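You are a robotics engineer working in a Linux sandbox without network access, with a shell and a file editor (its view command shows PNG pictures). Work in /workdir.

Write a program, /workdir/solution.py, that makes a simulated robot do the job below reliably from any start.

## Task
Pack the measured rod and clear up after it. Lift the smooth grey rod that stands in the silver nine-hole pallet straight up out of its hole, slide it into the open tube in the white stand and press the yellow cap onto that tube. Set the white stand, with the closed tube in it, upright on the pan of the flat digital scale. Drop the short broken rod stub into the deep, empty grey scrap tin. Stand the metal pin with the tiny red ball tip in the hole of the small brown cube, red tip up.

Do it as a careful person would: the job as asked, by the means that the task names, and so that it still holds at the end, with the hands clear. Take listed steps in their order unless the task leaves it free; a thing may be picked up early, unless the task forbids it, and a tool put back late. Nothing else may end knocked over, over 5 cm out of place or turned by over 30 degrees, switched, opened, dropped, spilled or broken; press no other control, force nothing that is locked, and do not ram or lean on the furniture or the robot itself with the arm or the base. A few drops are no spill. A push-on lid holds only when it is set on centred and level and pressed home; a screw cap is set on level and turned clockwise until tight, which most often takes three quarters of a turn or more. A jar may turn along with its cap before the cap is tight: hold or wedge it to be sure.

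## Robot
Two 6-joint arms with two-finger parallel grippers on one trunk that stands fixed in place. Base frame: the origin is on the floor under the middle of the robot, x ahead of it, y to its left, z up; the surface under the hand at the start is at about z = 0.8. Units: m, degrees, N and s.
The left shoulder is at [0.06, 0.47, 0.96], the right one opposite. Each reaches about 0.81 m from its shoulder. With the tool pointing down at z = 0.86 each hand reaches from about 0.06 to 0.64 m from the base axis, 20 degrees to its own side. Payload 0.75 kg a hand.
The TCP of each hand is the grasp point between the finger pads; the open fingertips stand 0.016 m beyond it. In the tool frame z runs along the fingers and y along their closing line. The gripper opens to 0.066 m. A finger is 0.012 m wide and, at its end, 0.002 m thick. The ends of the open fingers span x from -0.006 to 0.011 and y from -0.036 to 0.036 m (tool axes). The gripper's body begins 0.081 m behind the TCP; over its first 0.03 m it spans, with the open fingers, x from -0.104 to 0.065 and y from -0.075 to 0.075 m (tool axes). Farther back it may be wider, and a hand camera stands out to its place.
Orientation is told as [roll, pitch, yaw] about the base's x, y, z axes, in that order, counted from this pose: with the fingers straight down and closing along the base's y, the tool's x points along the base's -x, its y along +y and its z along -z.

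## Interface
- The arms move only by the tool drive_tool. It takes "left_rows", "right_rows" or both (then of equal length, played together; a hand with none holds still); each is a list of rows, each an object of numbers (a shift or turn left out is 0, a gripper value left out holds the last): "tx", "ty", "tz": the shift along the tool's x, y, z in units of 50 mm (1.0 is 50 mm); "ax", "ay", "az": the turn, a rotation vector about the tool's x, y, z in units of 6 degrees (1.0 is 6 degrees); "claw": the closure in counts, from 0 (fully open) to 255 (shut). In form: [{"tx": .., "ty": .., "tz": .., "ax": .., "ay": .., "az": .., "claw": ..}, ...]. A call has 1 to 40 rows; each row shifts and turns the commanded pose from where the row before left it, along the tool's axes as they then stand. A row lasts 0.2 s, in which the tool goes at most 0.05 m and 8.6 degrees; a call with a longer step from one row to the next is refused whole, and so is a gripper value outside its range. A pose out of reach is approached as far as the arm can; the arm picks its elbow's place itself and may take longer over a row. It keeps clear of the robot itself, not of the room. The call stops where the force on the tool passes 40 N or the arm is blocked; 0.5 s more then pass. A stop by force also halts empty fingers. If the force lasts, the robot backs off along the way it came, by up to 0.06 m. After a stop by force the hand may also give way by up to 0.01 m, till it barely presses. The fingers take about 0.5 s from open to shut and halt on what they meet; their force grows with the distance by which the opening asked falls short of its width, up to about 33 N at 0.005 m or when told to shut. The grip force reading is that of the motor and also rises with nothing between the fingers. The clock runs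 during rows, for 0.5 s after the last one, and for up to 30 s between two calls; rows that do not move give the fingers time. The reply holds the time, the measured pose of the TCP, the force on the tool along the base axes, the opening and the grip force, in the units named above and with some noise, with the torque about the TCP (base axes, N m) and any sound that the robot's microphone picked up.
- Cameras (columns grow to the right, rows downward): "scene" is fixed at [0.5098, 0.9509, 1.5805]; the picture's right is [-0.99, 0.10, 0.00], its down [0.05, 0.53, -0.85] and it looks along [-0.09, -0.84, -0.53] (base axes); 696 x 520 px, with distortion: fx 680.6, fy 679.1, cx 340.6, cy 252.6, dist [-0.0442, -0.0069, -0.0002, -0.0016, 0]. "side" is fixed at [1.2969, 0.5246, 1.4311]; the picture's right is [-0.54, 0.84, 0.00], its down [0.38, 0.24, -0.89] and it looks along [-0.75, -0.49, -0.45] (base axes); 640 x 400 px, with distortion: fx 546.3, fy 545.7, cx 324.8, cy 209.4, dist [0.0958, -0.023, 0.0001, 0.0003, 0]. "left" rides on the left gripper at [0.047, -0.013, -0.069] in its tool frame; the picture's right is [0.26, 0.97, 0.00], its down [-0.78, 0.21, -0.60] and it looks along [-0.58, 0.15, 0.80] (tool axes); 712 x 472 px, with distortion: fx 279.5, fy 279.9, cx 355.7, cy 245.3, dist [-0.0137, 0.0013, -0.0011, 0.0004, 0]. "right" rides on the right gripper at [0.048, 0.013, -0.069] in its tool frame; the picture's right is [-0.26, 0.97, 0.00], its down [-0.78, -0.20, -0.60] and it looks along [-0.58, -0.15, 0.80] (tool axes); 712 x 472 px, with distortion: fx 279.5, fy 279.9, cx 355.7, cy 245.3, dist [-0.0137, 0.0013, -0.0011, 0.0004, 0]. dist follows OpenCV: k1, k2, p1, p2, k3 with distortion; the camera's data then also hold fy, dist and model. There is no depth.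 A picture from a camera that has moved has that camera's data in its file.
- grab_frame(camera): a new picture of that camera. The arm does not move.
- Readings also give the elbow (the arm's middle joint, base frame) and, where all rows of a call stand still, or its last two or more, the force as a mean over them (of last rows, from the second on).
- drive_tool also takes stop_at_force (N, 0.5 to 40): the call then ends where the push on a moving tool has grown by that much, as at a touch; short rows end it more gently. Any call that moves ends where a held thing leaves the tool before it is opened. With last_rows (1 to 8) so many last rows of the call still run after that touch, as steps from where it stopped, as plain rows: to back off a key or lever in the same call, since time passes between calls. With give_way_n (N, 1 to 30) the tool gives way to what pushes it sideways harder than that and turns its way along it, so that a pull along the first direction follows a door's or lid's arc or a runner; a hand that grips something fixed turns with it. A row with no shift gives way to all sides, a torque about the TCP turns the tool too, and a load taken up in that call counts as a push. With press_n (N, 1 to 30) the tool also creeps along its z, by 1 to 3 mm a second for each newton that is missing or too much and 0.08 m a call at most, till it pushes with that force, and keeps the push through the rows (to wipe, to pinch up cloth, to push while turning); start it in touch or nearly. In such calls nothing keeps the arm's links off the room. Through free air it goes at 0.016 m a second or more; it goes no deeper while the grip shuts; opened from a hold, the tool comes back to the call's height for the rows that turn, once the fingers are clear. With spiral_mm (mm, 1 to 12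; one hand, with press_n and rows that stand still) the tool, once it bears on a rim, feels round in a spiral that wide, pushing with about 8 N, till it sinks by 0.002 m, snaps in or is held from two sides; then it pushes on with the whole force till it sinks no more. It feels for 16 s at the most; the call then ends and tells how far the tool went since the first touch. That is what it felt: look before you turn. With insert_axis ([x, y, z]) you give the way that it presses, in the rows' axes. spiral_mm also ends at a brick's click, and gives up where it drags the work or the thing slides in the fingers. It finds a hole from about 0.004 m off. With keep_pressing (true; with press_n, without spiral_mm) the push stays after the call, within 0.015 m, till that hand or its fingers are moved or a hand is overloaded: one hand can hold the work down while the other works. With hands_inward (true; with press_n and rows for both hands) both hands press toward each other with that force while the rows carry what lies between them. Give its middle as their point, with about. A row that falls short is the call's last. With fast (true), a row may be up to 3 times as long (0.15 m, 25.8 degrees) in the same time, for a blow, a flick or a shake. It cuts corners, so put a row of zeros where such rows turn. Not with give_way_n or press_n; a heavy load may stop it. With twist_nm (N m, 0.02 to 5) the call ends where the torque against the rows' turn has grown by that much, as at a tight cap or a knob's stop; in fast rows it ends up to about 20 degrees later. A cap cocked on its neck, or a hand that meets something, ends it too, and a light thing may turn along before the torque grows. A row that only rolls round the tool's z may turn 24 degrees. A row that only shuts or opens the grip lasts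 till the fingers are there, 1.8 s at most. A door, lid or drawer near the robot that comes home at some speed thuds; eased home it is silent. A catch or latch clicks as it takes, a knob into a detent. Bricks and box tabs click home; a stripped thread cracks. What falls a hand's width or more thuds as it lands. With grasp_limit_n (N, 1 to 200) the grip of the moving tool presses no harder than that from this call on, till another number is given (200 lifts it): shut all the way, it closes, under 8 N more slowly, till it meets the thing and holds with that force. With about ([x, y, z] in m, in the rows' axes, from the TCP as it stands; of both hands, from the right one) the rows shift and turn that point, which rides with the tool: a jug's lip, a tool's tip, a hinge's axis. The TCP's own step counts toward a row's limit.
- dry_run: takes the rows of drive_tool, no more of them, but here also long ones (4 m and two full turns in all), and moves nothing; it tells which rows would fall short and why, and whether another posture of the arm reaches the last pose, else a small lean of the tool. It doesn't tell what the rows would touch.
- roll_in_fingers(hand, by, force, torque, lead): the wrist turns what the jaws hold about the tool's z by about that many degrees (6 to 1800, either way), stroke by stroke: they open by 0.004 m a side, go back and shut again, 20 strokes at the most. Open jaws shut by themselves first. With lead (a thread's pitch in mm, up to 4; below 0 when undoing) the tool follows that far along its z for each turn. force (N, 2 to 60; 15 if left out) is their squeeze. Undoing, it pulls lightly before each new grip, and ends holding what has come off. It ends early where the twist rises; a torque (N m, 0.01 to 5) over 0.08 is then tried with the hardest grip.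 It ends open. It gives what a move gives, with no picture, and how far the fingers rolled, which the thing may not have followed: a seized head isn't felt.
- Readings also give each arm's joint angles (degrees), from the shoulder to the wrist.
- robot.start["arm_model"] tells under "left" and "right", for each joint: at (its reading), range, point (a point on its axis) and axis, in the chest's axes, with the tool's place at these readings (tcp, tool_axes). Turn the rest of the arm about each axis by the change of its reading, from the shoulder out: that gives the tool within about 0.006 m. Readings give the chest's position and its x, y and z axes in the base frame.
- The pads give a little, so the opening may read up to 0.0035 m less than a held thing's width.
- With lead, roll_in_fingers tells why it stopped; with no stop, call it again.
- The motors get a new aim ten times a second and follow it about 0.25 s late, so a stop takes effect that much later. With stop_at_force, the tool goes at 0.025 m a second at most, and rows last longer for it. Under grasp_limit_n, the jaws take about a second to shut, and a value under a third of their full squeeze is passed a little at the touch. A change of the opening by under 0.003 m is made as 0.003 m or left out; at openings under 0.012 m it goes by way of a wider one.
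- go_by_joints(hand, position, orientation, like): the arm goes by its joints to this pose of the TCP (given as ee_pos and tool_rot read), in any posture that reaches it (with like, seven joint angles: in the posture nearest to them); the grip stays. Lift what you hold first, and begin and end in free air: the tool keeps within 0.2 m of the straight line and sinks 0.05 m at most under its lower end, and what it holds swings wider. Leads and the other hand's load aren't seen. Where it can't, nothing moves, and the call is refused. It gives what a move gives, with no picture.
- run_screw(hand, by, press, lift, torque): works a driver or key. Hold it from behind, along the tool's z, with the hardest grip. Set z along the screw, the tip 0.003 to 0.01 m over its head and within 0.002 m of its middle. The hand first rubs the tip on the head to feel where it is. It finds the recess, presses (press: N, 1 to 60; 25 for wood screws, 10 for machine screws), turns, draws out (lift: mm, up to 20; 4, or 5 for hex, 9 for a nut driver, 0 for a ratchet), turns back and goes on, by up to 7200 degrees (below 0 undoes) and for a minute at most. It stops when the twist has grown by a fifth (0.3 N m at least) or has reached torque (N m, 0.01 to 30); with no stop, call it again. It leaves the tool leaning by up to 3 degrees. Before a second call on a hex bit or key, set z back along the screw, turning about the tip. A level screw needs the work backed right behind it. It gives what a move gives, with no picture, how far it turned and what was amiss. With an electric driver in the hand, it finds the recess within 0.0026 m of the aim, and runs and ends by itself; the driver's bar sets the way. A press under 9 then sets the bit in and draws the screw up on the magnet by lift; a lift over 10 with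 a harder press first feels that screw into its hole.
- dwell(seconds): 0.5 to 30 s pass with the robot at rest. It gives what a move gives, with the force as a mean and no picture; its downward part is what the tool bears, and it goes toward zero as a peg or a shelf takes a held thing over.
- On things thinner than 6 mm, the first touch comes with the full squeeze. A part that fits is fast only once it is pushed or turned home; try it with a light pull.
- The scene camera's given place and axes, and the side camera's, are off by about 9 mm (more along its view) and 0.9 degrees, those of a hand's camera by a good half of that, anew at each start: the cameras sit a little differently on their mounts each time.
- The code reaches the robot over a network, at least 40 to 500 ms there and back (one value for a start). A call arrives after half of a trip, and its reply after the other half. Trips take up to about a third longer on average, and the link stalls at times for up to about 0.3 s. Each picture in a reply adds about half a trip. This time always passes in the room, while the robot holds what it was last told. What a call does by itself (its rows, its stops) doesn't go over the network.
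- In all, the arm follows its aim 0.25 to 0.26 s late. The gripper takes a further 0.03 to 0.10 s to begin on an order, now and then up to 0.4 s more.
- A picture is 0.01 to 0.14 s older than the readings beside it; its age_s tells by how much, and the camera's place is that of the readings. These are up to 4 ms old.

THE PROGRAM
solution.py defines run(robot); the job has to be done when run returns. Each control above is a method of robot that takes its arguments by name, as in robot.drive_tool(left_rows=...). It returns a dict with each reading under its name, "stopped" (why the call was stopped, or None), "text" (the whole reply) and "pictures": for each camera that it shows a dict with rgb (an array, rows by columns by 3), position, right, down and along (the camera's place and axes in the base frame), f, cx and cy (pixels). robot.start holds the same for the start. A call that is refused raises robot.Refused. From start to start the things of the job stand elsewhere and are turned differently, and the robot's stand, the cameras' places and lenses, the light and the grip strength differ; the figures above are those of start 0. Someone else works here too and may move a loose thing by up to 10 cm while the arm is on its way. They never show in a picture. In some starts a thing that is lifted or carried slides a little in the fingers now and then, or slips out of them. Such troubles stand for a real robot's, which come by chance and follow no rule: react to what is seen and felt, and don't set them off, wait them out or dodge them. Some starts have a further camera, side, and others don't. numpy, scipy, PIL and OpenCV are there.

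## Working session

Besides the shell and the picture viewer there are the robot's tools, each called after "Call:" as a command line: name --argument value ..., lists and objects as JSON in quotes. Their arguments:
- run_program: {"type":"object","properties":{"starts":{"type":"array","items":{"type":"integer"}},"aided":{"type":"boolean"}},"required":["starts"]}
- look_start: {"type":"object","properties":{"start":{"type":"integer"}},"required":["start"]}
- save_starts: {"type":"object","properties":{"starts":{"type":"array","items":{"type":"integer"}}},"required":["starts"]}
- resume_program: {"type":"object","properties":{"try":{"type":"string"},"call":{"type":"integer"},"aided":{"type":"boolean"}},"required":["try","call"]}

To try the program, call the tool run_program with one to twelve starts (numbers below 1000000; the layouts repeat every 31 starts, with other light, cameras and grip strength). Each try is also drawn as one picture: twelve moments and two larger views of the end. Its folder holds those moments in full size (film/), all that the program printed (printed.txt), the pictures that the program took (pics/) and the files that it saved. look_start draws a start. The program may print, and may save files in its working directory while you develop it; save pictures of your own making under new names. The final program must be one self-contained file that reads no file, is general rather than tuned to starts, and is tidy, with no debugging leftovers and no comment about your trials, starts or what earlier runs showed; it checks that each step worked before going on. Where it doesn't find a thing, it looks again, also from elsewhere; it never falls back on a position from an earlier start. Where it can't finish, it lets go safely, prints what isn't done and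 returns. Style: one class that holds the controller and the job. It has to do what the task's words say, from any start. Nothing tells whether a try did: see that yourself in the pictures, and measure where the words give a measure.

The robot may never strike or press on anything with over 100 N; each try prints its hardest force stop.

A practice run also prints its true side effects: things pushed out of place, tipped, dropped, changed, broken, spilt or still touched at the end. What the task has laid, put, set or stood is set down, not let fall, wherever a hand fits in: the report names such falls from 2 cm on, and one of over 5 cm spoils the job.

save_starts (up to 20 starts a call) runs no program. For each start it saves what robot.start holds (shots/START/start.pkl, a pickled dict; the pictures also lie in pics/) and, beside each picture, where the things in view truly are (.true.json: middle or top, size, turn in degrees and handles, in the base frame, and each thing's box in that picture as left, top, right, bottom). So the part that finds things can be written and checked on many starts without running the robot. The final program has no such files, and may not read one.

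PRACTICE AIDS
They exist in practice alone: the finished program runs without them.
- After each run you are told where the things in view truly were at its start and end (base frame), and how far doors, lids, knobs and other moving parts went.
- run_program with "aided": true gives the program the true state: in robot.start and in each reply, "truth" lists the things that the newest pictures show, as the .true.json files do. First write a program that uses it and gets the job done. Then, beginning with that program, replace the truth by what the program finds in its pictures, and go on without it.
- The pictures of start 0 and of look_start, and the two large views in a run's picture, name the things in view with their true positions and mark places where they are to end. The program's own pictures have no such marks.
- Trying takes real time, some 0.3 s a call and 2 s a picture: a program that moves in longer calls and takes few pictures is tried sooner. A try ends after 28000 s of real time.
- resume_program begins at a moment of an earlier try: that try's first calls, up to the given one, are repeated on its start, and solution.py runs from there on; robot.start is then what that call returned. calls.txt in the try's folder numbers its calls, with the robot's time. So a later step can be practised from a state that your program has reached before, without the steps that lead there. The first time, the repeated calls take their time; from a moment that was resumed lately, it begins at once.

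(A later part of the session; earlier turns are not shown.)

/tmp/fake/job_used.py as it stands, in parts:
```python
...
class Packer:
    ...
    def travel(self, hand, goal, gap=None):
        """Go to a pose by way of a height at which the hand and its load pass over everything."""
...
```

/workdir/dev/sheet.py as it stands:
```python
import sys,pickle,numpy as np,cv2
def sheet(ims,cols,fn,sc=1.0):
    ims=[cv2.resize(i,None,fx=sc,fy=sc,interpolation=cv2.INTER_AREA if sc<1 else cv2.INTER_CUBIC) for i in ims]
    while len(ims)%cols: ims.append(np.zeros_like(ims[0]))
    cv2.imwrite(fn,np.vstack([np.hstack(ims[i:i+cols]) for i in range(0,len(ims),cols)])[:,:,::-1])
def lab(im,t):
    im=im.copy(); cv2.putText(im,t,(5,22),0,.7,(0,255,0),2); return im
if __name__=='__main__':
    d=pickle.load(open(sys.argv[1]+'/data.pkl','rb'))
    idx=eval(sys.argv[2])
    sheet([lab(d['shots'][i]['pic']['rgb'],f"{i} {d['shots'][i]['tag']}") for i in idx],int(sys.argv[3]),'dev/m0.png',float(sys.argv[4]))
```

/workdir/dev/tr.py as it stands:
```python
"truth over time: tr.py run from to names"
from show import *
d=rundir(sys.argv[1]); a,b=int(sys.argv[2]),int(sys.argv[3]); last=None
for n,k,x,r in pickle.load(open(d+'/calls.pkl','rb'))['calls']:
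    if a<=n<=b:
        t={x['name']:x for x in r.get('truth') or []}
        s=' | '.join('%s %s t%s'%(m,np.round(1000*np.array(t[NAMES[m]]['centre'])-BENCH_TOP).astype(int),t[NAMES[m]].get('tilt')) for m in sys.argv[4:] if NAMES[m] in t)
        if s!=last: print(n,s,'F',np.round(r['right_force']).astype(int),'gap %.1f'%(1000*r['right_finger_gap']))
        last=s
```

```bash
cd /workdir; dev/lg 15_7 110 150 "> \|< "; cd dev; python3 tr.py 15_7 118 175 cap tube
```

```text
110 PIC 35 r scale 1.00 stand 1.00 cap 0.94 tube 0.88 | cap in hand [13.0 0.0 18.2] ax [41.2 0.4]
111 PIC 36 l pallet 0.95 scale 0.97 stand 1.00 cube 1.00 cap 0.53 tube 0.95 pin 0.83 stub 0.88 
112 . r 1 [602.0 -87.8 118.0] lag [2.9 -1.5 34.9] gap 24.3 Fz 1 miss [-4.4 -0.6 -4.3] rot [0.0 -0.1 0.1] 
113 . r 1 [601.9 -89.2 117.9] lag [2.7 -1.6 34.3] gap 24.3 Fz -0 miss [-3.5 0.4 -4.1] rot [0.0 -0.1 0.1] 
114 . r 1 [602.4 -90.2 117.1] lag [0.8 0.0 34.1] gap 24.3 Fz -1 miss [-3.4 1.5 -3.3] rot [-0.1 0.1 -0.3] 
115 . r 1 [600.6 -90.1 117.1] lag [0.1 1.9 33.4] gap 24.3 Fz -4 miss [-2.1 0.5 -3.3] rot [-0.1 0.3 0.5] 
116 . r 1 [600.1 -89.8 116.8] lag [0.7 0.8 15.3] gap 24.3 Fz 5 miss [-1.9 -0.2 -3.0] rot [0.0 0.3 -0.3] 
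117 . r 1 [599.4 -89.8 117.0] lag [1.9 -0.2 12.1] gap 24.3 Fz -2 miss [-1.2 -0.6 -3.2] rot [0.1 0.0 0.1] 
118 . r 1 [599.8 -89.7 116.8] lag [1.2 -2.3 6.7] gap 24.3 Fz 7 miss [-1.7 -0.4 -3.0] rot [0.1 0.2 0.2] 
119 . r 1 [600.5 -90.3 116.4] lag [0.4 -2.7 5.3] gap 24.3 Fz 5 miss [-1.9 0.5 -2.6] rot [-0.1 0.3 -0.2] 
120 . r 1 [598.7 -90.4 115.0] lag [0.6 -2.7 4.9] gap 24.3 Fz 4 miss [-0.2 -0.5 -1.2] rot [0.1 -0.2 0.3] 
121 . r 1 [598.0 -90.8 113.4] lag [3.1 -2.2 29.4] gap 24.3 Fz 2 miss [0.5 -0.6 0.4] rot [0.1 -0.0 0.2] 
122 . r 1 [597.2 -92.3 112.8] lag [0.8 1.3 29.1] gap 24.3 Fz 0 
123 . r 1 [595.6 -92.5 111.6] lag [0.6 2.0 30.0] gap 24.3 Fz -1 
124 . r 1 [594.5 -92.8 111.2] lag [0.4 2.3 31.2] gap 24.3 Fz -2 
125 . r 1 [596.1 -92.4 115.5] lag [1.7 2.0 6.4] gap 24.3 Fz -0 miss [0.5 0.2 -5.0] rot [-0.0 0.4 0.3] 
126 . r 1 [596.2 -91.9 112.8] lag [2.0 1.9 7.0] gap 24.3 Fz 1 miss [0.2 -0.4 -2.3] rot [0.0 -0.0 -0.3] 
127 . r 1 [596.3 -91.3 111.6] lag [0.9 -0.2 1.9] gap 24.3 Fz 6 miss [-0.3 -0.7 -1.1] rot [0.1 0.3 0.0] 
128 PIC 37 r scale 1.00 stand 1.00 cap 0.89 tube 0.88 | cap in hand [13.0 0.0 18.5] ax [40.8 0.5]
129 PIC 38 l pallet 0.94 scale 0.97 stand 1.00 cube 1.00 cap 0.58 tube 0.88 pin 0.62 stub 0.90 
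130 . r 1 [596.6 -90.4 110.4] lag [3.4 -0.6 3.2] gap 24.3 Fz 2 miss [-0.0 -0.8 -18.6] rot [-0.1 0.3 -0.3] 
131 . r 1 [597.1 -90.7 110.1] lag [3.8 -0.6 0.6] gap 24.3 Fz 4 miss [-0.3 -0.3 -18.3] rot [-0.1 0.3 -0.3] 
132 . r 1 [597.8 -90.5 110.0] lag [3.4 -1.0 -2.4] gap 24.3 Fz 7 miss [-1.0 0.1 -18.3] rot [0.1 0.4 0.2] 
133 . r 1 [598.2 -90.9 109.6] lag [0.1 -2.0 -9.1] gap 24.3 Fz 10 miss [-1.1 0.6 -17.9] rot [-0.1 0.5 -0.2] 
134 NOTE heard snap
134 . r 1 [597.6 -90.8 109.0] lag [-1.4 -1.6 -12.5] gap 24.3 Fz 8 miss [-0.5 0.3 -17.2] rot [0.1 0.1 0.4] 
135 . r 1 [598.4 -90.6 108.9] lag [-2.2 -1.2 -15.2] gap 24.0 Fz 14 miss [-1.4 0.5 -17.2] rot [-0.1 0.4 -0.2] 
136 . r 1 [598.7 -89.9 108.8] lag [-4.0 -2.0 -18.7] gap 24.0 Fz 15 miss [-2.1 0.2 -17.1] rot [-0.0 0.6 0.2] 
137 . r 1 [598.7 -89.9 108.6] lag [-5.9 -4.1 -22.8] gap 24.0 Fz 15 miss [-2.1 0.2 -16.9] rot [-0.0 0.6 0.2] 
138 . r 1 [598.7 -90.1 108.5] lag [-7.2 -5.4 -26.1] gap 24.0 Fz 16 miss [-2.0 0.2 -16.8] rot [0.1 0.6 0.2] 
139 . r 1 [598.1 -90.8 108.6] lag [-8.4 -5.2 -29.7] gap 24.0 Fz 18 miss [-1.1 0.3 -16.9] rot [0.1 0.5 -0.3] 
140 . r 1 [597.3 -91.3 107.8] lag [-8.8 -4.6 -32.2] gap 24.0 Fz 16 miss [-0.0 0.3 -16.1] rot [-0.0 0.2 -0.3] 
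141 . r 1 [596.9 -90.9 107.8] lag [-8.1 -4.2 -34.8] gap 24.0 Fz 21 miss [-0.0 -0.2 -16.1] rot [0.1 0.2 0.1] 
142 . r 1 [597.2 -90.6 107.8] lag [-8.2 -4.5 -37.6] gap 24.0 Fz 21 miss [-0.5 -0.2 -16.1] rot [0.1 0.3 0.1] 
143 . r 1 [597.5 -90.6 107.6] lag [-8.9 -5.1 -40.9] gap 23.8 Fz 23 miss [-0.7 -0.1 -15.8] rot [-0.1 0.4 -0.3] 
144 . r 1 [597.5 -91.0 106.8] lag [-8.5 -7.2 -43.8] gap 23.5 Fz 23 miss [-0.4 0.2 -15.1] rot [0.3 0.2 0.0] 
145 . r 1 [597.2 -90.1 106.0] lag [-10.4 -5.8 -46.5] gap 23.2 Fz 26 miss [-0.8 -0.6 -14.3] rot [-0.1 0.4 -0.2] 
146 . r 1 [597.5 -90.2 105.9] lag [-9.8 -9.2 -50.1] gap 23.2 Fz 27 miss [-1.0 -0.3 -14.2] rot [-0.1 0.5 -0.1] 
147 . r 1 [597.5 -90.3 105.8] lag [-10.4 -10.0 -53.0] gap 23.2 Fz 27 miss [-0.9 -0.3 -14.0] rot [-0.0 0.5 -0.1] 
148 . r 1 [597.5 -90.4 105.6] lag [-10.2 -10.1 -54.7] gap 23.0 Fz 25 miss [-0.8 -0.2 -13.8] rot [0.3 0.4 -0.0] 
149 . r 1 [597.6 -90.5 105.6] lag [-12.5 -8.8 -58.2] gap 23.0 Fz 27 miss [-0.8 -0.0 -13.8] rot [0.1 0.4 0.1] 
150 . r 1 [597.7 -90.4 105.2] lag [-13.6 -9.6 -61.6] gap 23.0 Fz 28 miss [-1.0 -0.0 -13.4] rot [0.1 0.4 0.2] 
118 cap [601 -90 108] t7 | tube [599 -91  50] t1 F [14 10  7] gap 24.3
119 cap [602 -91 108] t7 | tube [599 -92  50] t1 F [7 4 5] gap 24.3
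120 cap [600 -91 106] t7 | tube [599 -92  50] t1 F [3 4 4] gap 24.3
121 cap [599 -91 104] t7 | tube [599 -92  50] t1 F [25 19  2] gap 24.3
122 cap [599 -93 104] t4 | tube [599 -92  50] t2 F [24 16  0] gap 24.3
123 cap [598 -92 103] t1 | tube [599 -92  50] t2 F [23 16 -1] gap 24.3
124 cap [597 -92 102] t2 | tube [599 -92  50] t2 F [22 15 -2] gap 24.3
125 cap [599 -92 107] t2 | tube [600 -92  50] t1 F [-17 -14   0] gap 24.3
126 cap [599 -91 104] t2 | tube [600 -91  50] t1 F [-12  -9   1] gap 24.3
127 cap [599 -91 103] t2 | tube [600 -91  50] t1 F [2 2 6] gap 24.3
130 cap [599 -90 102] t2 | tube [600 -91  50] t1 F [-17 -12   2] gap 24.3
131 cap [599 -91 102] t2 | tube [600 -91  50] t1 F [-15 -10   4] gap 24.3
132 cap [600 -91 102] t2 | tube [600 -91  50] t0 F [-13  -8   7] gap 24.3
134 cap [599 -91 101] t2 | tube [600 -91  50] t0 F [-15 -10   8] gap 24.3
135 cap [600 -90 101] t1 | tube [601 -91  50] t0 F [-2 -2 14] gap 24.0
136 cap [601 -90 101] t1 | tube [601 -90  50] t1 F [ 2  1 15] gap 24.0
137 cap [601 -90 101] t1 | tube [601 -90  50] t0 F [ 3  2 15] gap 24.0
138 cap [600 -90 101] t0 | tube [601 -90  50] t0 F [ 4  3 16] gap 24.0
139 cap [600 -91 101] t0 | tube [600 -90  50] t1 F [16 11 18] gap 24.0
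140 cap [599 -91 101] t1 | tube [600 -91  50] t1 F [ 0 -2 16] gap 24.0
141 cap [599 -91 101] t1 | tube [600 -90  50] t1 F [ 8  5 21] gap 24.0
142 cap [599 -90 101] t1 | tube [600 -90  50] t1 F [ 0 -1 21] gap 24.0
143 cap [599 -90 101] t0 | tube [600 -90  50] t0 F [-5 -6 23] gap 23.8
144 cap [599 -91 101] t0 | tube [599 -90  50] t0 F [ 2  3 23] gap 23.5
145 cap [599 -90 101] t0 | tube [599 -90  50] t0 F [ 7  4 26] gap 23.2
156 cap [599 -91 102] t1 | tube [599 -91  51] t1 F [-2 -2 -2] gap 23.0
157 cap [599 -91 102] t1 | tube [599 -91  51] t0 F [ 7  4 -2] gap 23.0
158 cap [600 -90 103] t0 | tube [599 -90  52] t0 F [12  8 -2] gap 23.0
159 cap [600 -90 104] t0 | tube [600 -90  53] t0 F [13  8 -4] gap 23.0
160 cap [598 -90 102] t0 | tube [598 -91  51] t0 F [16 13 -5] gap 23.0
161 cap [599 -91 102] t0 | tube [598 -91  51] t0 F [ 2  2 -9] gap 23.0
162 cap [600 -91 103] t0 | tube [599 -91  52] t0 F [ 3  0 -9] gap 23.0
163 cap [600 -90 107] t0 | tube [599 -90  56] t0 F [  1  -1 -10] gap 23.0
166 cap [598 -90 105] t1 | tube [599 -89  54] t1 F [20 14 -6] gap 23.0
167 cap [600 -89 106] t2 | tube [601 -88  55] t2 F [1 1 4] gap 23.0
168 cap [598 -91 102] t1 | tube [599 -90  51] t1 F [-13 -10  -1] gap 23.0
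169 cap [599 -91 102] t1 | tube [600 -90  51] t1 F [-18 -13   0] gap 23.0
170 cap [600 -90 101] t2 | tube [601 -89  50] t2 F [-6 -4  3] gap 23.0
171 cap [599 -90 101] t2 | tube [600 -89  50] t2 F [-12  -8  -1] gap 23.0
172 cap [601 -88 101] t0 | tube [601 -88  50] t0 F [-5 -4 -1] gap 50.0
```

```bash
cd /workdir; dev/lg 15_22 112 161 "> \|< "; cd dev; python3 tr.py 15_22 118 175 cap tube
```

```text
112 . r 1 [501.0 -133.9 118.1] lag [-0.3 0.4 6.5] gap 23.5 Fz 3 miss [-3.6 0.3 -2.8] rot [0.3 -0.1 0.0] 
113 . r 1 [499.7 -134.0 117.4] lag [-1.3 2.3 15.3] gap 23.5 Fz 0 miss [-2.4 -0.3 -2.1] rot [0.1 -0.2 0.0] 
114 . r 1 [498.8 -134.7 117.8] lag [-1.2 2.0 14.2] gap 23.5 Fz 1 miss [-1.4 -0.3 -2.4] rot [-0.0 -0.2 0.0] 
115 . r 1 [498.7 -134.9 117.7] lag [-0.5 0.6 13.0] gap 23.5 Fz 1 miss [-1.4 -0.1 -2.4] rot [-0.1 0.4 0.1] 
116 . r 1 [498.3 -135.7 117.4] lag [0.1 1.3 -4.2] gap 23.5 Fz -1 miss [-0.6 0.2 -2.0] rot [-0.1 0.2 0.1] 
117 . r 1 [498.8 -135.3 117.2] lag [-0.7 0.9 -5.6] gap 23.5 Fz 0 miss [-1.2 0.1 -1.8] rot [-0.1 0.3 -0.3] 
118 . r 1 [498.9 -134.8 117.1] lag [-1.7 0.6 -6.7] gap 23.5 Fz 2 miss [-1.5 -0.2 -1.8] rot [0.0 0.0 -0.1] 
119 . r 1 [498.6 -134.5 116.1] lag [-2.6 -0.9 0.3] gap 23.5 Fz 7 miss [-1.5 -0.6 -0.8] rot [-0.0 0.1 0.1] 
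120 . r 1 [497.5 -135.4 116.2] lag [-1.4 -1.3 6.2] gap 23.5 Fz 3 miss [-0.1 -0.5 -0.9] rot [-0.0 0.1 0.1] 
121 . r 1 [497.5 -136.0 116.1] lag [-1.9 -1.7 -1.5] gap 23.5 Fz 3 miss [0.3 -0.1 -0.8] rot [0.2 0.2 0.2] 
122 . r 1 [496.6 -136.8 116.5] lag [-1.5 -1.3 5.0] gap 23.5 Fz 5 
123 . r 1 [496.4 -138.0 116.7] lag [-2.2 -1.1 3.5] gap 23.5 Fz 6 
124 . r 2 [495.0 -138.9 117.0] lag [-2.4 -0.9 1.6] gap 23.2 Fz 3 
125 . r 1 [496.7 -136.4 113.9] lag [-4.6 0.1 -13.4] gap 23.2 Fz 5 miss [-1.1 -0.4 -1.8] rot [0.1 0.1 0.1] 
126 . r 1 [496.5 -136.1 111.3] lag [-6.1 -3.1 -15.1] gap 23.2 Fz 12 miss [-1.2 -0.8 0.8] rot [0.2 0.2 -0.0] 
127 PIC 37 r scale 0.88 stand 1.00 cap 0.95 tube 0.89 | cap in hand [9.1 0.1 21.3] ax [28.0 0.2]
128 PIC 38 l scale 0.95 stand 1.00 cube 0.95 cap 0.69 tube 0.88 
129 . r 1 [494.6 -136.3 110.2] lag [-3.5 -1.5 0.8] gap 23.2 Fz 5 miss [1.3 -0.2 -17.1] rot [-0.0 -0.3 -0.2] 
130 . r 1 [495.9 -135.9 110.2] lag [-5.6 -3.5 -22.1] gap 23.2 Fz 15 miss [-0.2 0.2 -17.1] rot [0.1 0.2 -0.3] 
131 . r 1 [496.3 -135.0 109.9] lag [-7.9 -2.7 -25.3] gap 23.2 Fz 18 miss [-1.2 -0.2 -16.8] rot [0.1 0.5 0.3] 
132 . r 1 [496.4 -134.9 109.9] lag [-8.8 -3.7 -28.8] gap 23.2 Fz 16 miss [-1.3 -0.2 -16.8] rot [-0.1 0.5 0.1] 
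133 . r 1 [496.6 -135.1 109.8] lag [-9.4 -5.7 -32.3] gap 23.2 Fz 18 miss [-1.3 0.1 -16.7] rot [-0.2 0.5 -0.1] 
134 . r 1 [496.7 -135.2 109.8] lag [-10.6 -6.7 -35.8] gap 23.2 Fz 20 miss [-1.4 0.2 -16.7] rot [-0.0 0.6 0.0] 
135 . r 1 [496.7 -135.2 109.7] lag [-12.4 -6.5 -39.0] gap 23.2 Fz 22 miss [-1.4 0.2 -16.6] rot [0.0 0.6 0.1] 
136 . r 1 [496.8 -135.4 109.7] lag [-14.1 -6.5 -42.2] gap 23.2 Fz 23 miss [-1.3 0.4 -16.5] rot [-0.1 0.5 -0.2] 
137 . r 1 [496.7 -135.3 109.7] lag [-15.4 -7.0 -45.5] gap 23.2 Fz 23 miss [-1.3 0.3 -16.5] rot [-0.2 0.5 -0.1] 
138 . r 1 [496.6 -135.4 109.5] lag [-16.3 -7.7 -48.6] gap 23.2 Fz 27 miss [-1.2 0.4 -16.3] rot [-0.2 0.5 0.1] 
139 . r 1 [496.6 -135.6 109.3] lag [-17.2 -8.4 -51.7] gap 23.0 Fz 32 miss [-1.0 0.5 -16.1] rot [-0.1 0.4 0.1] 
140 . r 1 [496.9 -135.4 109.1] lag [-18.5 -8.0 -54.5] gap 23.0 Fz 32 miss [-1.5 0.6 -15.9] rot [-0.2 0.6 0.0] 
141 PIC 39 r scale 0.90 stand 1.00 cap 1.00 tube 0.93 | cap in hand [9.0 0.1 20.7] ax [28.5 0.4]
142 PIC 40 l scale 0.91 stand 0.99 cube 0.95 cap 0.71 tube 0.83 
143 . r 1 [496.6 -135.1 109.9] lag [0.9 0.5 5.5] gap 23.0 Fz -1 
144 PIC 41 r scale 0.92 stand 1.00 cap 1.00 tube 0.95 | cap in hand [9.0 0.1 20.5] ax [28.8 0.5]
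145 PIC 42 l scale 0.96 stand 1.00 cube 0.95 cap 0.71 tube 0.92 
146 . r 1 [496.1 -136.3 110.0] lag [3.0 2.6 20.4] gap 23.0 Fz -10 miss [1.2 0.5 5.7] rot [-0.1 -0.5 0.2] 
147 . r 1 [495.9 -135.3 112.0] lag [3.8 2.8 22.3] gap 23.0 Fz -8 miss [0.8 -0.5 3.7] rot [0.2 -0.2 -0.3] 
148 . r 1 [497.6 -135.6 114.3] lag [2.8 2.9 23.4] gap 23.0 Fz -10 miss [-0.4 0.7 1.4] rot [-0.2 -0.1 -0.2] 
149 . r 1 [497.4 -135.0 115.8] lag [1.0 2.3 21.8] gap 23.0 Fz -8 miss [-0.6 0.1 -0.1] rot [-0.0 0.1 0.2] 
150 PIC 43 r scale 0.90 stand 1.00 cap 0.94 tube 0.95 | cap in hand [9.0 0.1 20.6] ax [28.6 0.5]
151 PIC 44 l scale 0.96 stand 1.00 cube 0.91 cap 0.68 tube 0.90 
152 . r 1 [498.4 -135.6 113.9] lag [0.7 0.7 -0.2] gap 23.0 Fz 0 miss [-0.0 1.0 -21.5] rot [-0.6 0.0 -1.1] 
153 . r 1 [498.8 -135.4 112.0] lag [-0.6 0.5 -2.6] gap 23.0 Fz 3 miss [-0.6 1.1 -19.6] rot [-0.2 0.2 0.1] 
154 . r 1 [498.9 -135.1 109.6] lag [-3.1 2.4 -3.6] gap 23.0 Fz 6 miss [-0.9 0.8 -17.2] rot [-0.1 0.2 -0.0] 
155 . r 1 [499.1 -134.7 109.3] lag [-4.4 2.1 -6.8] gap 23.0 Fz 7 miss [-1.4 0.6 -16.9] rot [-0.2 0.5 -0.1] 
156 . r 1 [498.8 -134.6 109.3] lag [-6.2 1.2 -10.8] gap 23.0 Fz 6 miss [-1.2 0.4 -16.9] rot [-0.1 0.4 0.2] 
157 . r 1 [499.1 -135.0 109.5] lag [0.5 0.9 5.8] gap 23.0 Fz -3 
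158 . r 0 [499.2 -135.1 109.6] lag [0.4 1.0 5.7] gap 50.0 Fz 1 
159 . r 3 [500.1 -134.8 142.2] lag [0.1 1.2 20.4] gap 50.0 Fz -9 
160 PIC 45 r scale 0.88 stand 0.97!17 cap 1.00 tube 0.96 
161 PIC 46 l scale 0.93 stand 1.00!16 cube 0.95 cap 0.91!13 tube 0.88 
161 END t 244.8 cpu 12
118 cap [ 501 -133  107] t8 | tube [ 499 -135   50] t1 F [-12  -8   2] gap 23.5
119 cap [ 501 -133  106] t9 | tube [ 499 -135   50] t1 F [14 10  7] gap 23.5
120 cap [ 499 -134  106] t10 | tube [ 499 -135   50] t2 F [15 13  3] gap 23.5
121 cap [ 500 -134  106] t10 | tube [ 499 -135   50] t2 F [1 2 3] gap 23.5
122 cap [ 499 -135  107] t7 | tube [ 499 -135   50] t2 F [14 11  5] gap 23.5
123 cap [ 499 -135  107] t4 | tube [ 499 -135   50] t2 F [12 11  6] gap 23.5
124 cap [ 498 -136  107] t2 | tube [ 499 -135   50] t2 F [8 6 3] gap 23.2
125 cap [ 500 -133  104] t2 | tube [ 500 -134   50] t0 F [-7 -7  5] gap 23.2
126 cap [ 499 -133  102] t2 | tube [ 499 -134   50] t0 F [ 8  4 12] gap 23.2
129 cap [ 498 -133  101] t1 | tube [ 499 -134   50] t1 F [12 11  5] gap 23.2
130 cap [ 499 -133  101] t1 | tube [ 499 -133   50] t1 F [ 0 -1 15] gap 23.2
131 cap [ 500 -132  101] t1 | tube [ 500 -133   50] t1 F [ 3  2 18] gap 23.2
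143 cap [ 500 -132  101] t0 | tube [ 500 -133   50] t0 F [-4 -2 -1] gap 23.0
146 cap [ 500 -134  101] t1 | tube [ 500 -134   50] t1 F [ -1   0 -10] gap 23.0
147 cap [ 499 -133  103] t0 | tube [ 499 -133   52] t0 F [ 4  3 -8] gap 23.0
148 cap [ 501 -133  105] t1 | tube [ 501 -133   54] t1 F [  1   0 -10] gap 23.0
149 cap [ 501 -132  107] t0 | tube [ 501 -133   56] t0 F [ 8  7 -8] gap 23.0
152 cap [ 501 -132  105] t0 | tube [ 502 -132   54] t0 F [-9 -6  0] gap 23.0
153 cap [ 502 -132  103] t0 | tube [ 502 -132   52] t0 F [-1  0  3] gap 23.0
154 cap [ 502 -132  101] t0 | tube [ 502 -132   50] t0 F [2 1 6] gap 23.0
155 cap [ 502 -131  101] t0 | tube [ 502 -132   50] t0 F [ 3 -1  7] gap 23.0
156 cap [ 502 -131  101] t0 | tube [ 502 -131   50] t0 F [-2 -3  6] gap 23.0
157 cap [ 502 -132  101] t0 | tube [ 502 -132   50] t0 F [-1  0 -3] gap 23.0
```

```bash
cd /workdir
dev/lg 15_27 104 157 "> \|< " | sed 's/lag \[[^]]*\]//; s/gap [0-9.]*//; s/ \. r 1//' | cut -c1-110; cd dev; python3 tr.py 15_27 110 157 cap tube | cut -d F -f1
```

```text
104 PIC 33 r stand 1.00 cap 0.94 tube 0.75 | cap in hand [9.5 0.2 19.6] ax [26.4 0.3]
105 PIC 34 l pallet 0.52 scale 0.99 stand 1.00 cap 0.54 tube 0.86 pin 0.77 stub 1.00 
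106 [514.1 -304.4 132.4]   Fz 4 miss [-0.9 -0.4 -11.8] rot [-0.2 -0.1 -0.0] 
107 [513.0 -305.3 128.4]   Fz 6 miss [0.5 -0.1 -7.8] rot [-0.1 -0.1 -0.1] 
108 [512.7 -305.2 124.0]   Fz 3 miss [0.8 -0.3 -3.4] rot [0.0 -0.4 -0.1] 
109 [513.3 -305.6 121.8]   Fz 5 miss [0.5 0.3 -1.2] rot [-0.2 -0.5 0.0] 
110 [513.6 -306.1 118.2]   Fz 3 miss [0.2 1.0 2.4] rot [-0.2 0.0 -0.0] 
111 PIC 35 r cap 0.78 tube 0.86 | cap in hand [9.8 0.3 19.3] ax [28.6 0.6]
112 PIC 36 l pallet 0.49 scale 0.99 stand 1.00 cap 0.54 tube 0.90 pin 0.74 stub 0.96 
113 [512.6 -306.1 118.2]   Fz -1 miss [-4.3 2.4 -5.6] rot [-0.0 -0.3 0.0] 
114 [511.4 -306.0 116.6]   Fz -1 miss [-3.3 1.9 -4.0] rot [-0.0 -0.3 0.0] 
115 [511.2 -305.1 116.5]   Fz 0 miss [-3.5 1.0 -3.8] rot [0.1 -0.1 0.0] 
116 [510.2 -305.1 115.9]   Fz -1 miss [-2.5 0.7 -3.3] rot [-0.0 -0.1 0.0] 
117 [509.2 -304.9 115.8]   Fz 1 miss [-1.9 0.1 -3.1] rot [0.1 0.3 -0.1] 
118 [509.8 -305.9 115.6]   Fz 11 miss [-2.0 1.3 -2.9] rot [0.0 0.4 0.2] 
119 [509.7 -305.9 115.7]   Fz 2 miss [-1.9 1.2 -3.0] rot [-0.0 0.4 0.2] 
120 [509.1 -305.1 116.0]   Fz 3 miss [-1.7 0.1 -3.3] rot [0.3 0.1 -0.2] 
121 [509.6 -306.1 115.8]   Fz 4 miss [-1.7 1.3 -3.1] rot [-0.0 0.2 -0.1] 
122 [508.6 -305.3 115.8]   Fz 2 
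123 [507.9 -305.7 116.2]   Fz 4 
124 . r 2 [505.6 -304.9 116.2]   Fz 5 
125 [507.1 -305.3 115.8]   Fz 15 miss [-0.8 -0.2 -6.2] rot [0.0 0.6 -0.2] 
126 [507.1 -305.9 115.6]   Fz 12 miss [-0.5 0.3 -6.0] rot [0.2 0.4 0.2] 
127 [507.3 -305.9 115.6]   Fz 13 miss [-0.7 0.3 -6.0] rot [0.1 0.4 -0.1] 
128 PIC 37 r scale 1.00 stand 1.00 cap 0.94 tube 0.95 | cap in hand [10.1 0.2 18.8] ax [30.7 0.7]
129 PIC 38 l pallet 0.52 scale 0.98 stand 1.00 cap 0.51 tube 0.89 pin 0.74 stub 0.97 
130 [507.5 -305.4 115.2]   Fz -0 
131 . r 2 [508.1 -306.3 122.5]   Fz -10 miss [-0.2 1.1 2.6] rot [-0.1 0.0 0.2] 
132 [507.7 -305.8 125.9]   Fz -10 miss [-0.0 0.5 -0.8] rot [-0.1 0.0 -0.1] 
133 . r 2 [511.4 -304.5 131.0]   Fz -3 miss [-0.1 -1.4 1.1] rot [0.3 0.1 0.1] 
134 PIC 39 r stand 1.00 cap 0.93 tube 0.67 | cap in hand [10.1 0.2 18.7] ax [31.1 0.6]
135 PIC 40 l pallet 0.46 scale 0.98 stand 1.00 cap 0.47 tube 0.86 pin 0.77 stub 0.93 
136 [512.4 -305.0 129.8]   Fz 7 miss [-0.2 0.4 -9.6] rot [-0.4 -0.2 -0.7] 
137 [512.2 -304.9 125.7]   Fz 5 miss [-0.2 0.2 -5.5] rot [0.1 0.0 -0.2] 
138 [512.2 -305.3 122.9]   Fz 6 miss [-0.0 0.6 -2.7] rot [0.1 0.0 -0.1] 
139 [511.6 -305.3 120.4]   Fz 8 miss [0.5 0.3 -0.2] rot [0.1 0.0 0.0] 
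140 PIC 41 r stand 1.00 cap 0.84 tube 0.94 | cap in hand [10.2 0.2 18.6] ax [32.0 0.6]
141 PIC 42 l pallet 0.49 scale 0.98 stand 1.00 cap 0.51 tube 0.86 pin 0.78 stub 0.93 
142 [511.7 -305.0 119.0]   Fz 7 miss [0.6 -0.1 -1.1] rot [-0.1 -0.3 0.3] 
143 [511.9 -304.9 117.7]   Fz 7 miss [0.3 -0.1 0.2] rot [-0.2 -0.2 0.2] 
144 [511.6 -305.0 115.4]   Fz -4 miss [-4.7 1.9 -3.1] rot [-0.1 -0.1 0.0] 
145 [509.7 -303.6 115.9]   Fz -2 miss [-3.6 -0.2 -3.6] rot [-0.0 -0.1 -0.2] 
146 [508.3 -305.9 115.6]   Fz -1 miss [-1.3 1.4 -3.3] rot [-0.1 -0.1 -0.1] 
147 [509.1 -305.6 115.1]   Fz 6 miss [-2.4 1.6 -2.8] rot [0.1 0.7 0.3] 
148 [508.6 -304.5 115.6]   Fz 1 miss [-2.3 0.2 -3.3] rot [0.2 0.2 -0.3] 
149 [509.1 -305.4 115.2]   Fz 6 miss [-2.4 1.4 -2.9] rot [-0.0 0.3 0.1] 
150 [508.9 -305.0 115.2]   Fz 6 miss [-2.3 0.9 -2.9] rot [0.0 0.2 0.2] 
151 [506.9 -304.9 115.5]   Fz 2 
152 [506.8 -304.6 115.5]   Fz 3 
153 [506.0 -305.0 115.8]   Fz 3 
154 [506.7 -304.8 115.2]   Fz 12 miss [-1.1 0.1 -6.1] rot [0.1 0.5 0.0] 
155 [506.8 -304.7 115.2]   Fz 9 miss [-1.2 0.1 -6.1] rot [0.0 0.4 0.0] 
156 [506.9 -304.9 114.9]   Fz 18 miss [-1.1 0.2 -5.8] rot [0.2 0.3 0.2] 
157 PIC 43 r scale 1.00 stand 1.00 cap 0.94 tube 0.88 | cap in hand [10.4 0.2 18.1] ax [34.2 0.6]
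110 cap [ 506 -312  110] t7 | tube [ 500 -311   50] t0 
113 cap [ 505 -312  110] t5 | tube [ 500 -312   50] t0 
114 cap [ 504 -312  109] t5 | tube [ 500 -312   50] t0 
115 cap [ 504 -311  108] t5 | tube [ 500 -312   50] t0 
116 cap [ 503 -311  108] t5 | tube [ 500 -312   50] t0 
117 cap [ 502 -311  108] t5 | tube [ 500 -311   50] t1 
118 cap [ 502 -312  107] t4 | tube [ 500 -312   50] t1 
120 cap [ 502 -311  107] t5 | tube [ 499 -311   50] t1 
121 cap [ 502 -312  107] t5 | tube [ 500 -312   50] t1 
122 cap [ 502 -311  108] t2 | tube [ 500 -312   50] t1 
123 cap [ 501 -312  108] t1 | tube [ 500 -312   50] t1 
124 cap [ 499 -311  108] t4 | tube [ 499 -311   50] t1 
125 cap [ 501 -311  108] t1 | tube [ 500 -312   50] t0 
126 cap [ 501 -312  108] t0 | tube [ 500 -312   50] t1 
130 cap [ 502 -312  108] t0 | tube [ 500 -312   50] t1 
131 cap [ 502 -313  115] t1 | tube [ 500 -311   50] t0 
132 cap [ 502 -312  119] t0 | tube [ 500 -311   50] t0 
133 cap [ 505 -311  123] t8 | tube [ 500 -311   50] t0 
136 cap [ 505 -311  122] t7 | tube [ 500 -311   50] t0 
137 cap [ 505 -311  118] t7 | tube [ 500 -311   50] t0 
138 cap [ 505 -311  115] t7 | tube [ 500 -311   50] t0 
139 cap [ 504 -311  112] t7 | tube [ 500 -311   50] t0 
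142 cap [ 505 -311  111] t7 | tube [ 500 -311   50] t0 
143 cap [ 505 -311  110] t7 | tube [ 500 -311   50] t0 
144 cap [ 505 -311  108] t7 | tube [ 500 -311   50] t0 
145 cap [ 503 -310  108] t7 | tube [ 499 -311   50] t1 
146 cap [ 502 -312  108] t7 | tube [ 499 -312   50] t1 
147 cap [ 502 -312  107] t6 | tube [ 499 -312   50] t1 
148 cap [ 502 -311  107] t6 | tube [ 499 -311   50] t1 
151 cap [ 501 -311  108] t4 | tube [ 499 -311   50] t1 
152 cap [ 501 -311  108] t1 | tube [ 499 -311   50] t0 
153 cap [ 500 -311  108] t3 | tube [ 500 -311   50] t0 
154 cap [ 501 -310  108] t1 | tube [ 500 -311   50] t0 
156 cap [ 501 -310  107] t1 | tube [ 500 -311   50] t0 
```

```bash
cd /workdir/dev; python3 show.py "15_27:35,36,37,38 15_22:35,36" 2 2 [170,110,540,330]
```

```text
(no output)
```

View /workdir/dev/m0.png

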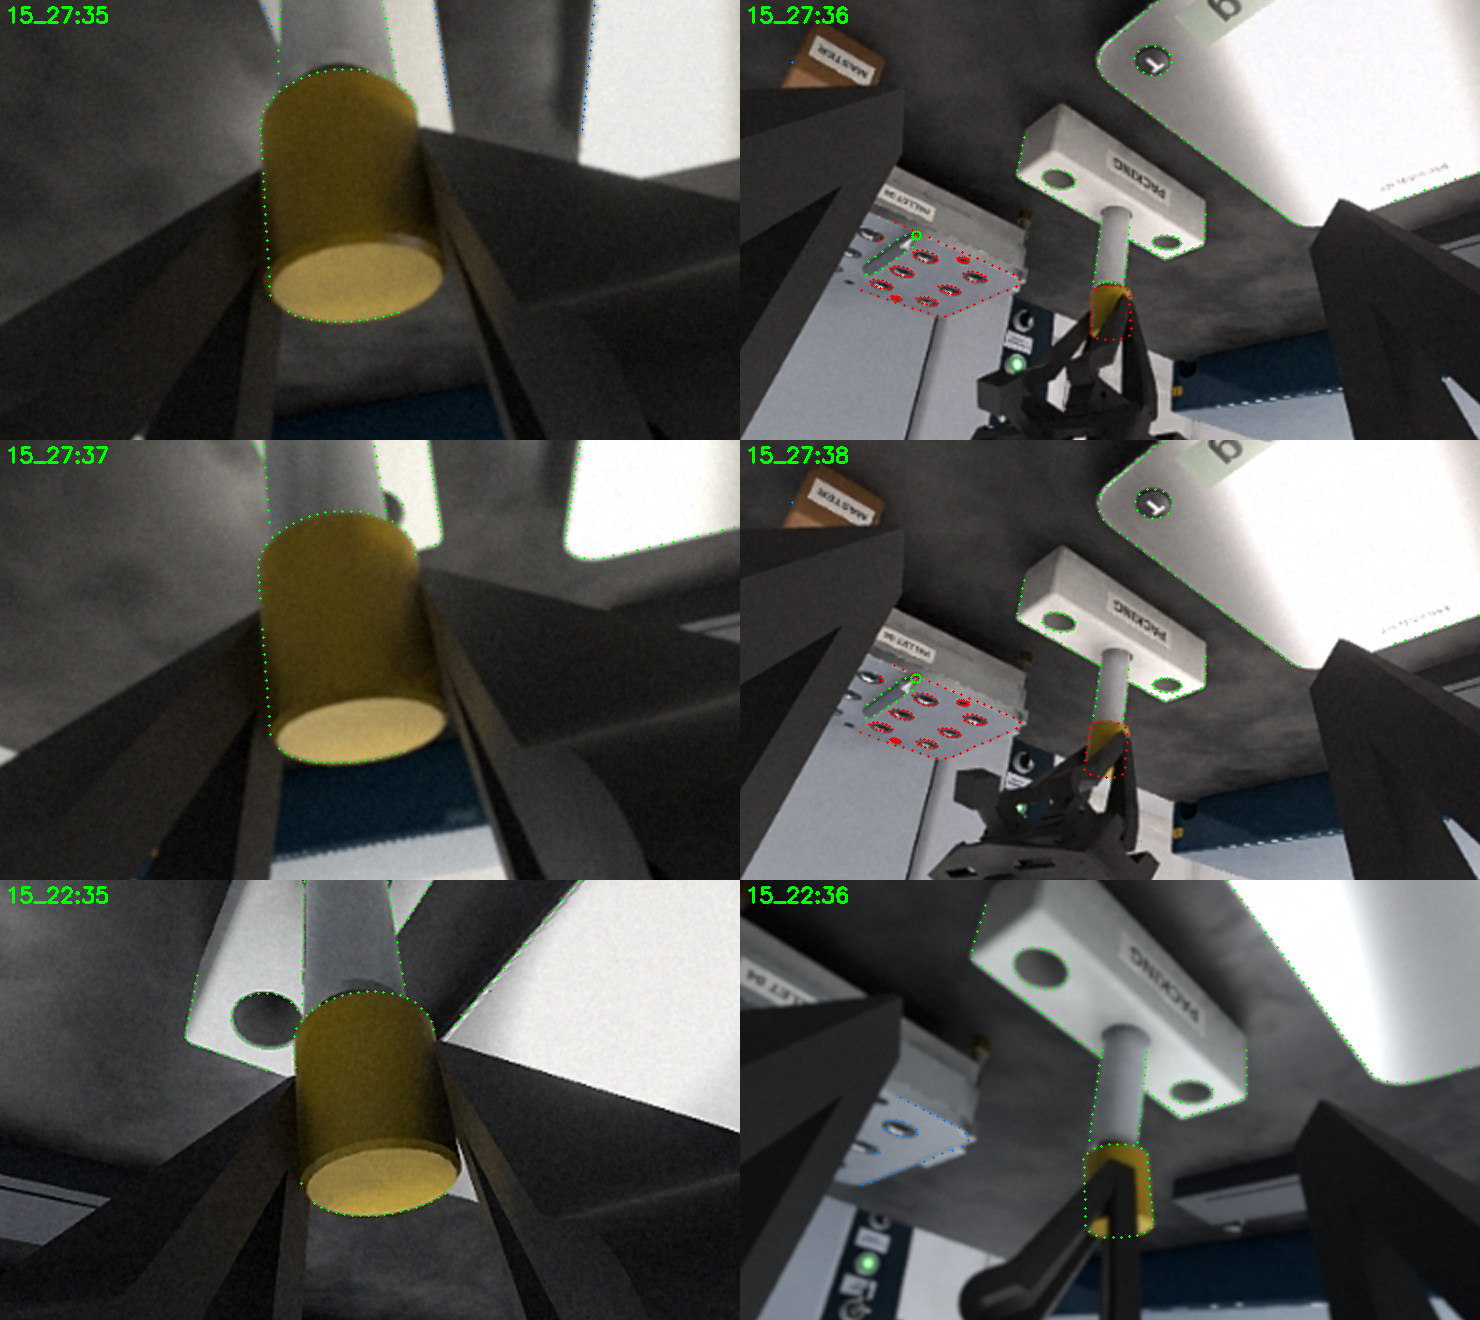

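```bash
cd /workdir/dev; grep PIC ../runs/015_start22/log.txt | sed -n '19,32p' | sed 's/  */ /g' | cut -c1-170; python3 show.py "15_22:21,24,25,32,45 15_7:24" 3 2.4 [250,40,460,320] raw
```

```text
 43 PIC 19 r scale 0.95 stand 1.00 tube 0.93 rod 0.93 
 46 PIC 20 r pallet 0.92 scale 0.71 stand 0.96 tube 0.88 rod 0.90 
 50 PIC 21 r pallet 0.92 scale 0.70 stand 0.96 tube 0.90 rod 0.82 | rod in hand [44.8 0.1 81.1] ax [29.6 -0.1]
 58 PIC 22 r scale 1.00 stand 1.00 tube 0.85 rod 0.81 | rod in hand [45.9 0.1 81.9] ax [30.9 -0.2]
 59 PIC 23 l scale 0.95 stand 0.99 cube 0.97 cap 0.95 tube 0.94 rod 0.36 
 66 PIC 24 r scale 1.00 stand 1.00 tube 0.94 rod 0.91 | rod in hand [46.6 0.1 82.7] ax [31.4 -0.3]
 67 PIC 25 l scale 0.93 stand 1.00 cube 0.95 cap 0.90 tube 0.93 rod 0.47!31 
 83 PIC 26 r scale 0.99 stand 1.00 tube 0.91 | rod in hand [46.6 0.1 82.7] ax [31.4 -0.3]
 84 PIC 27 l scale 0.91 stand 0.99 cube 0.95 cap 1.00 tube 0.89 rod 0.32!20 
 88 PIC 28 r scale 1.00 stand 1.00 tube 0.90 
 89 PIC 29 l scale 0.90 stand 0.99 cube 0.97 cap 0.96 tube 0.89 
 92 PIC 30 r scale 0.76 stand 0.94 cube 0.95 cap 0.98 tube 0.88 
 95 PIC 31 r stand 0.82 cube 1.00 cap 0.92 tube 0.94 
 99 PIC 32 r stand 0.30 cube 1.00 cap 0.66 | cap in hand [8.2 0.4 21.9] ax [25.3 -0.7]
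```

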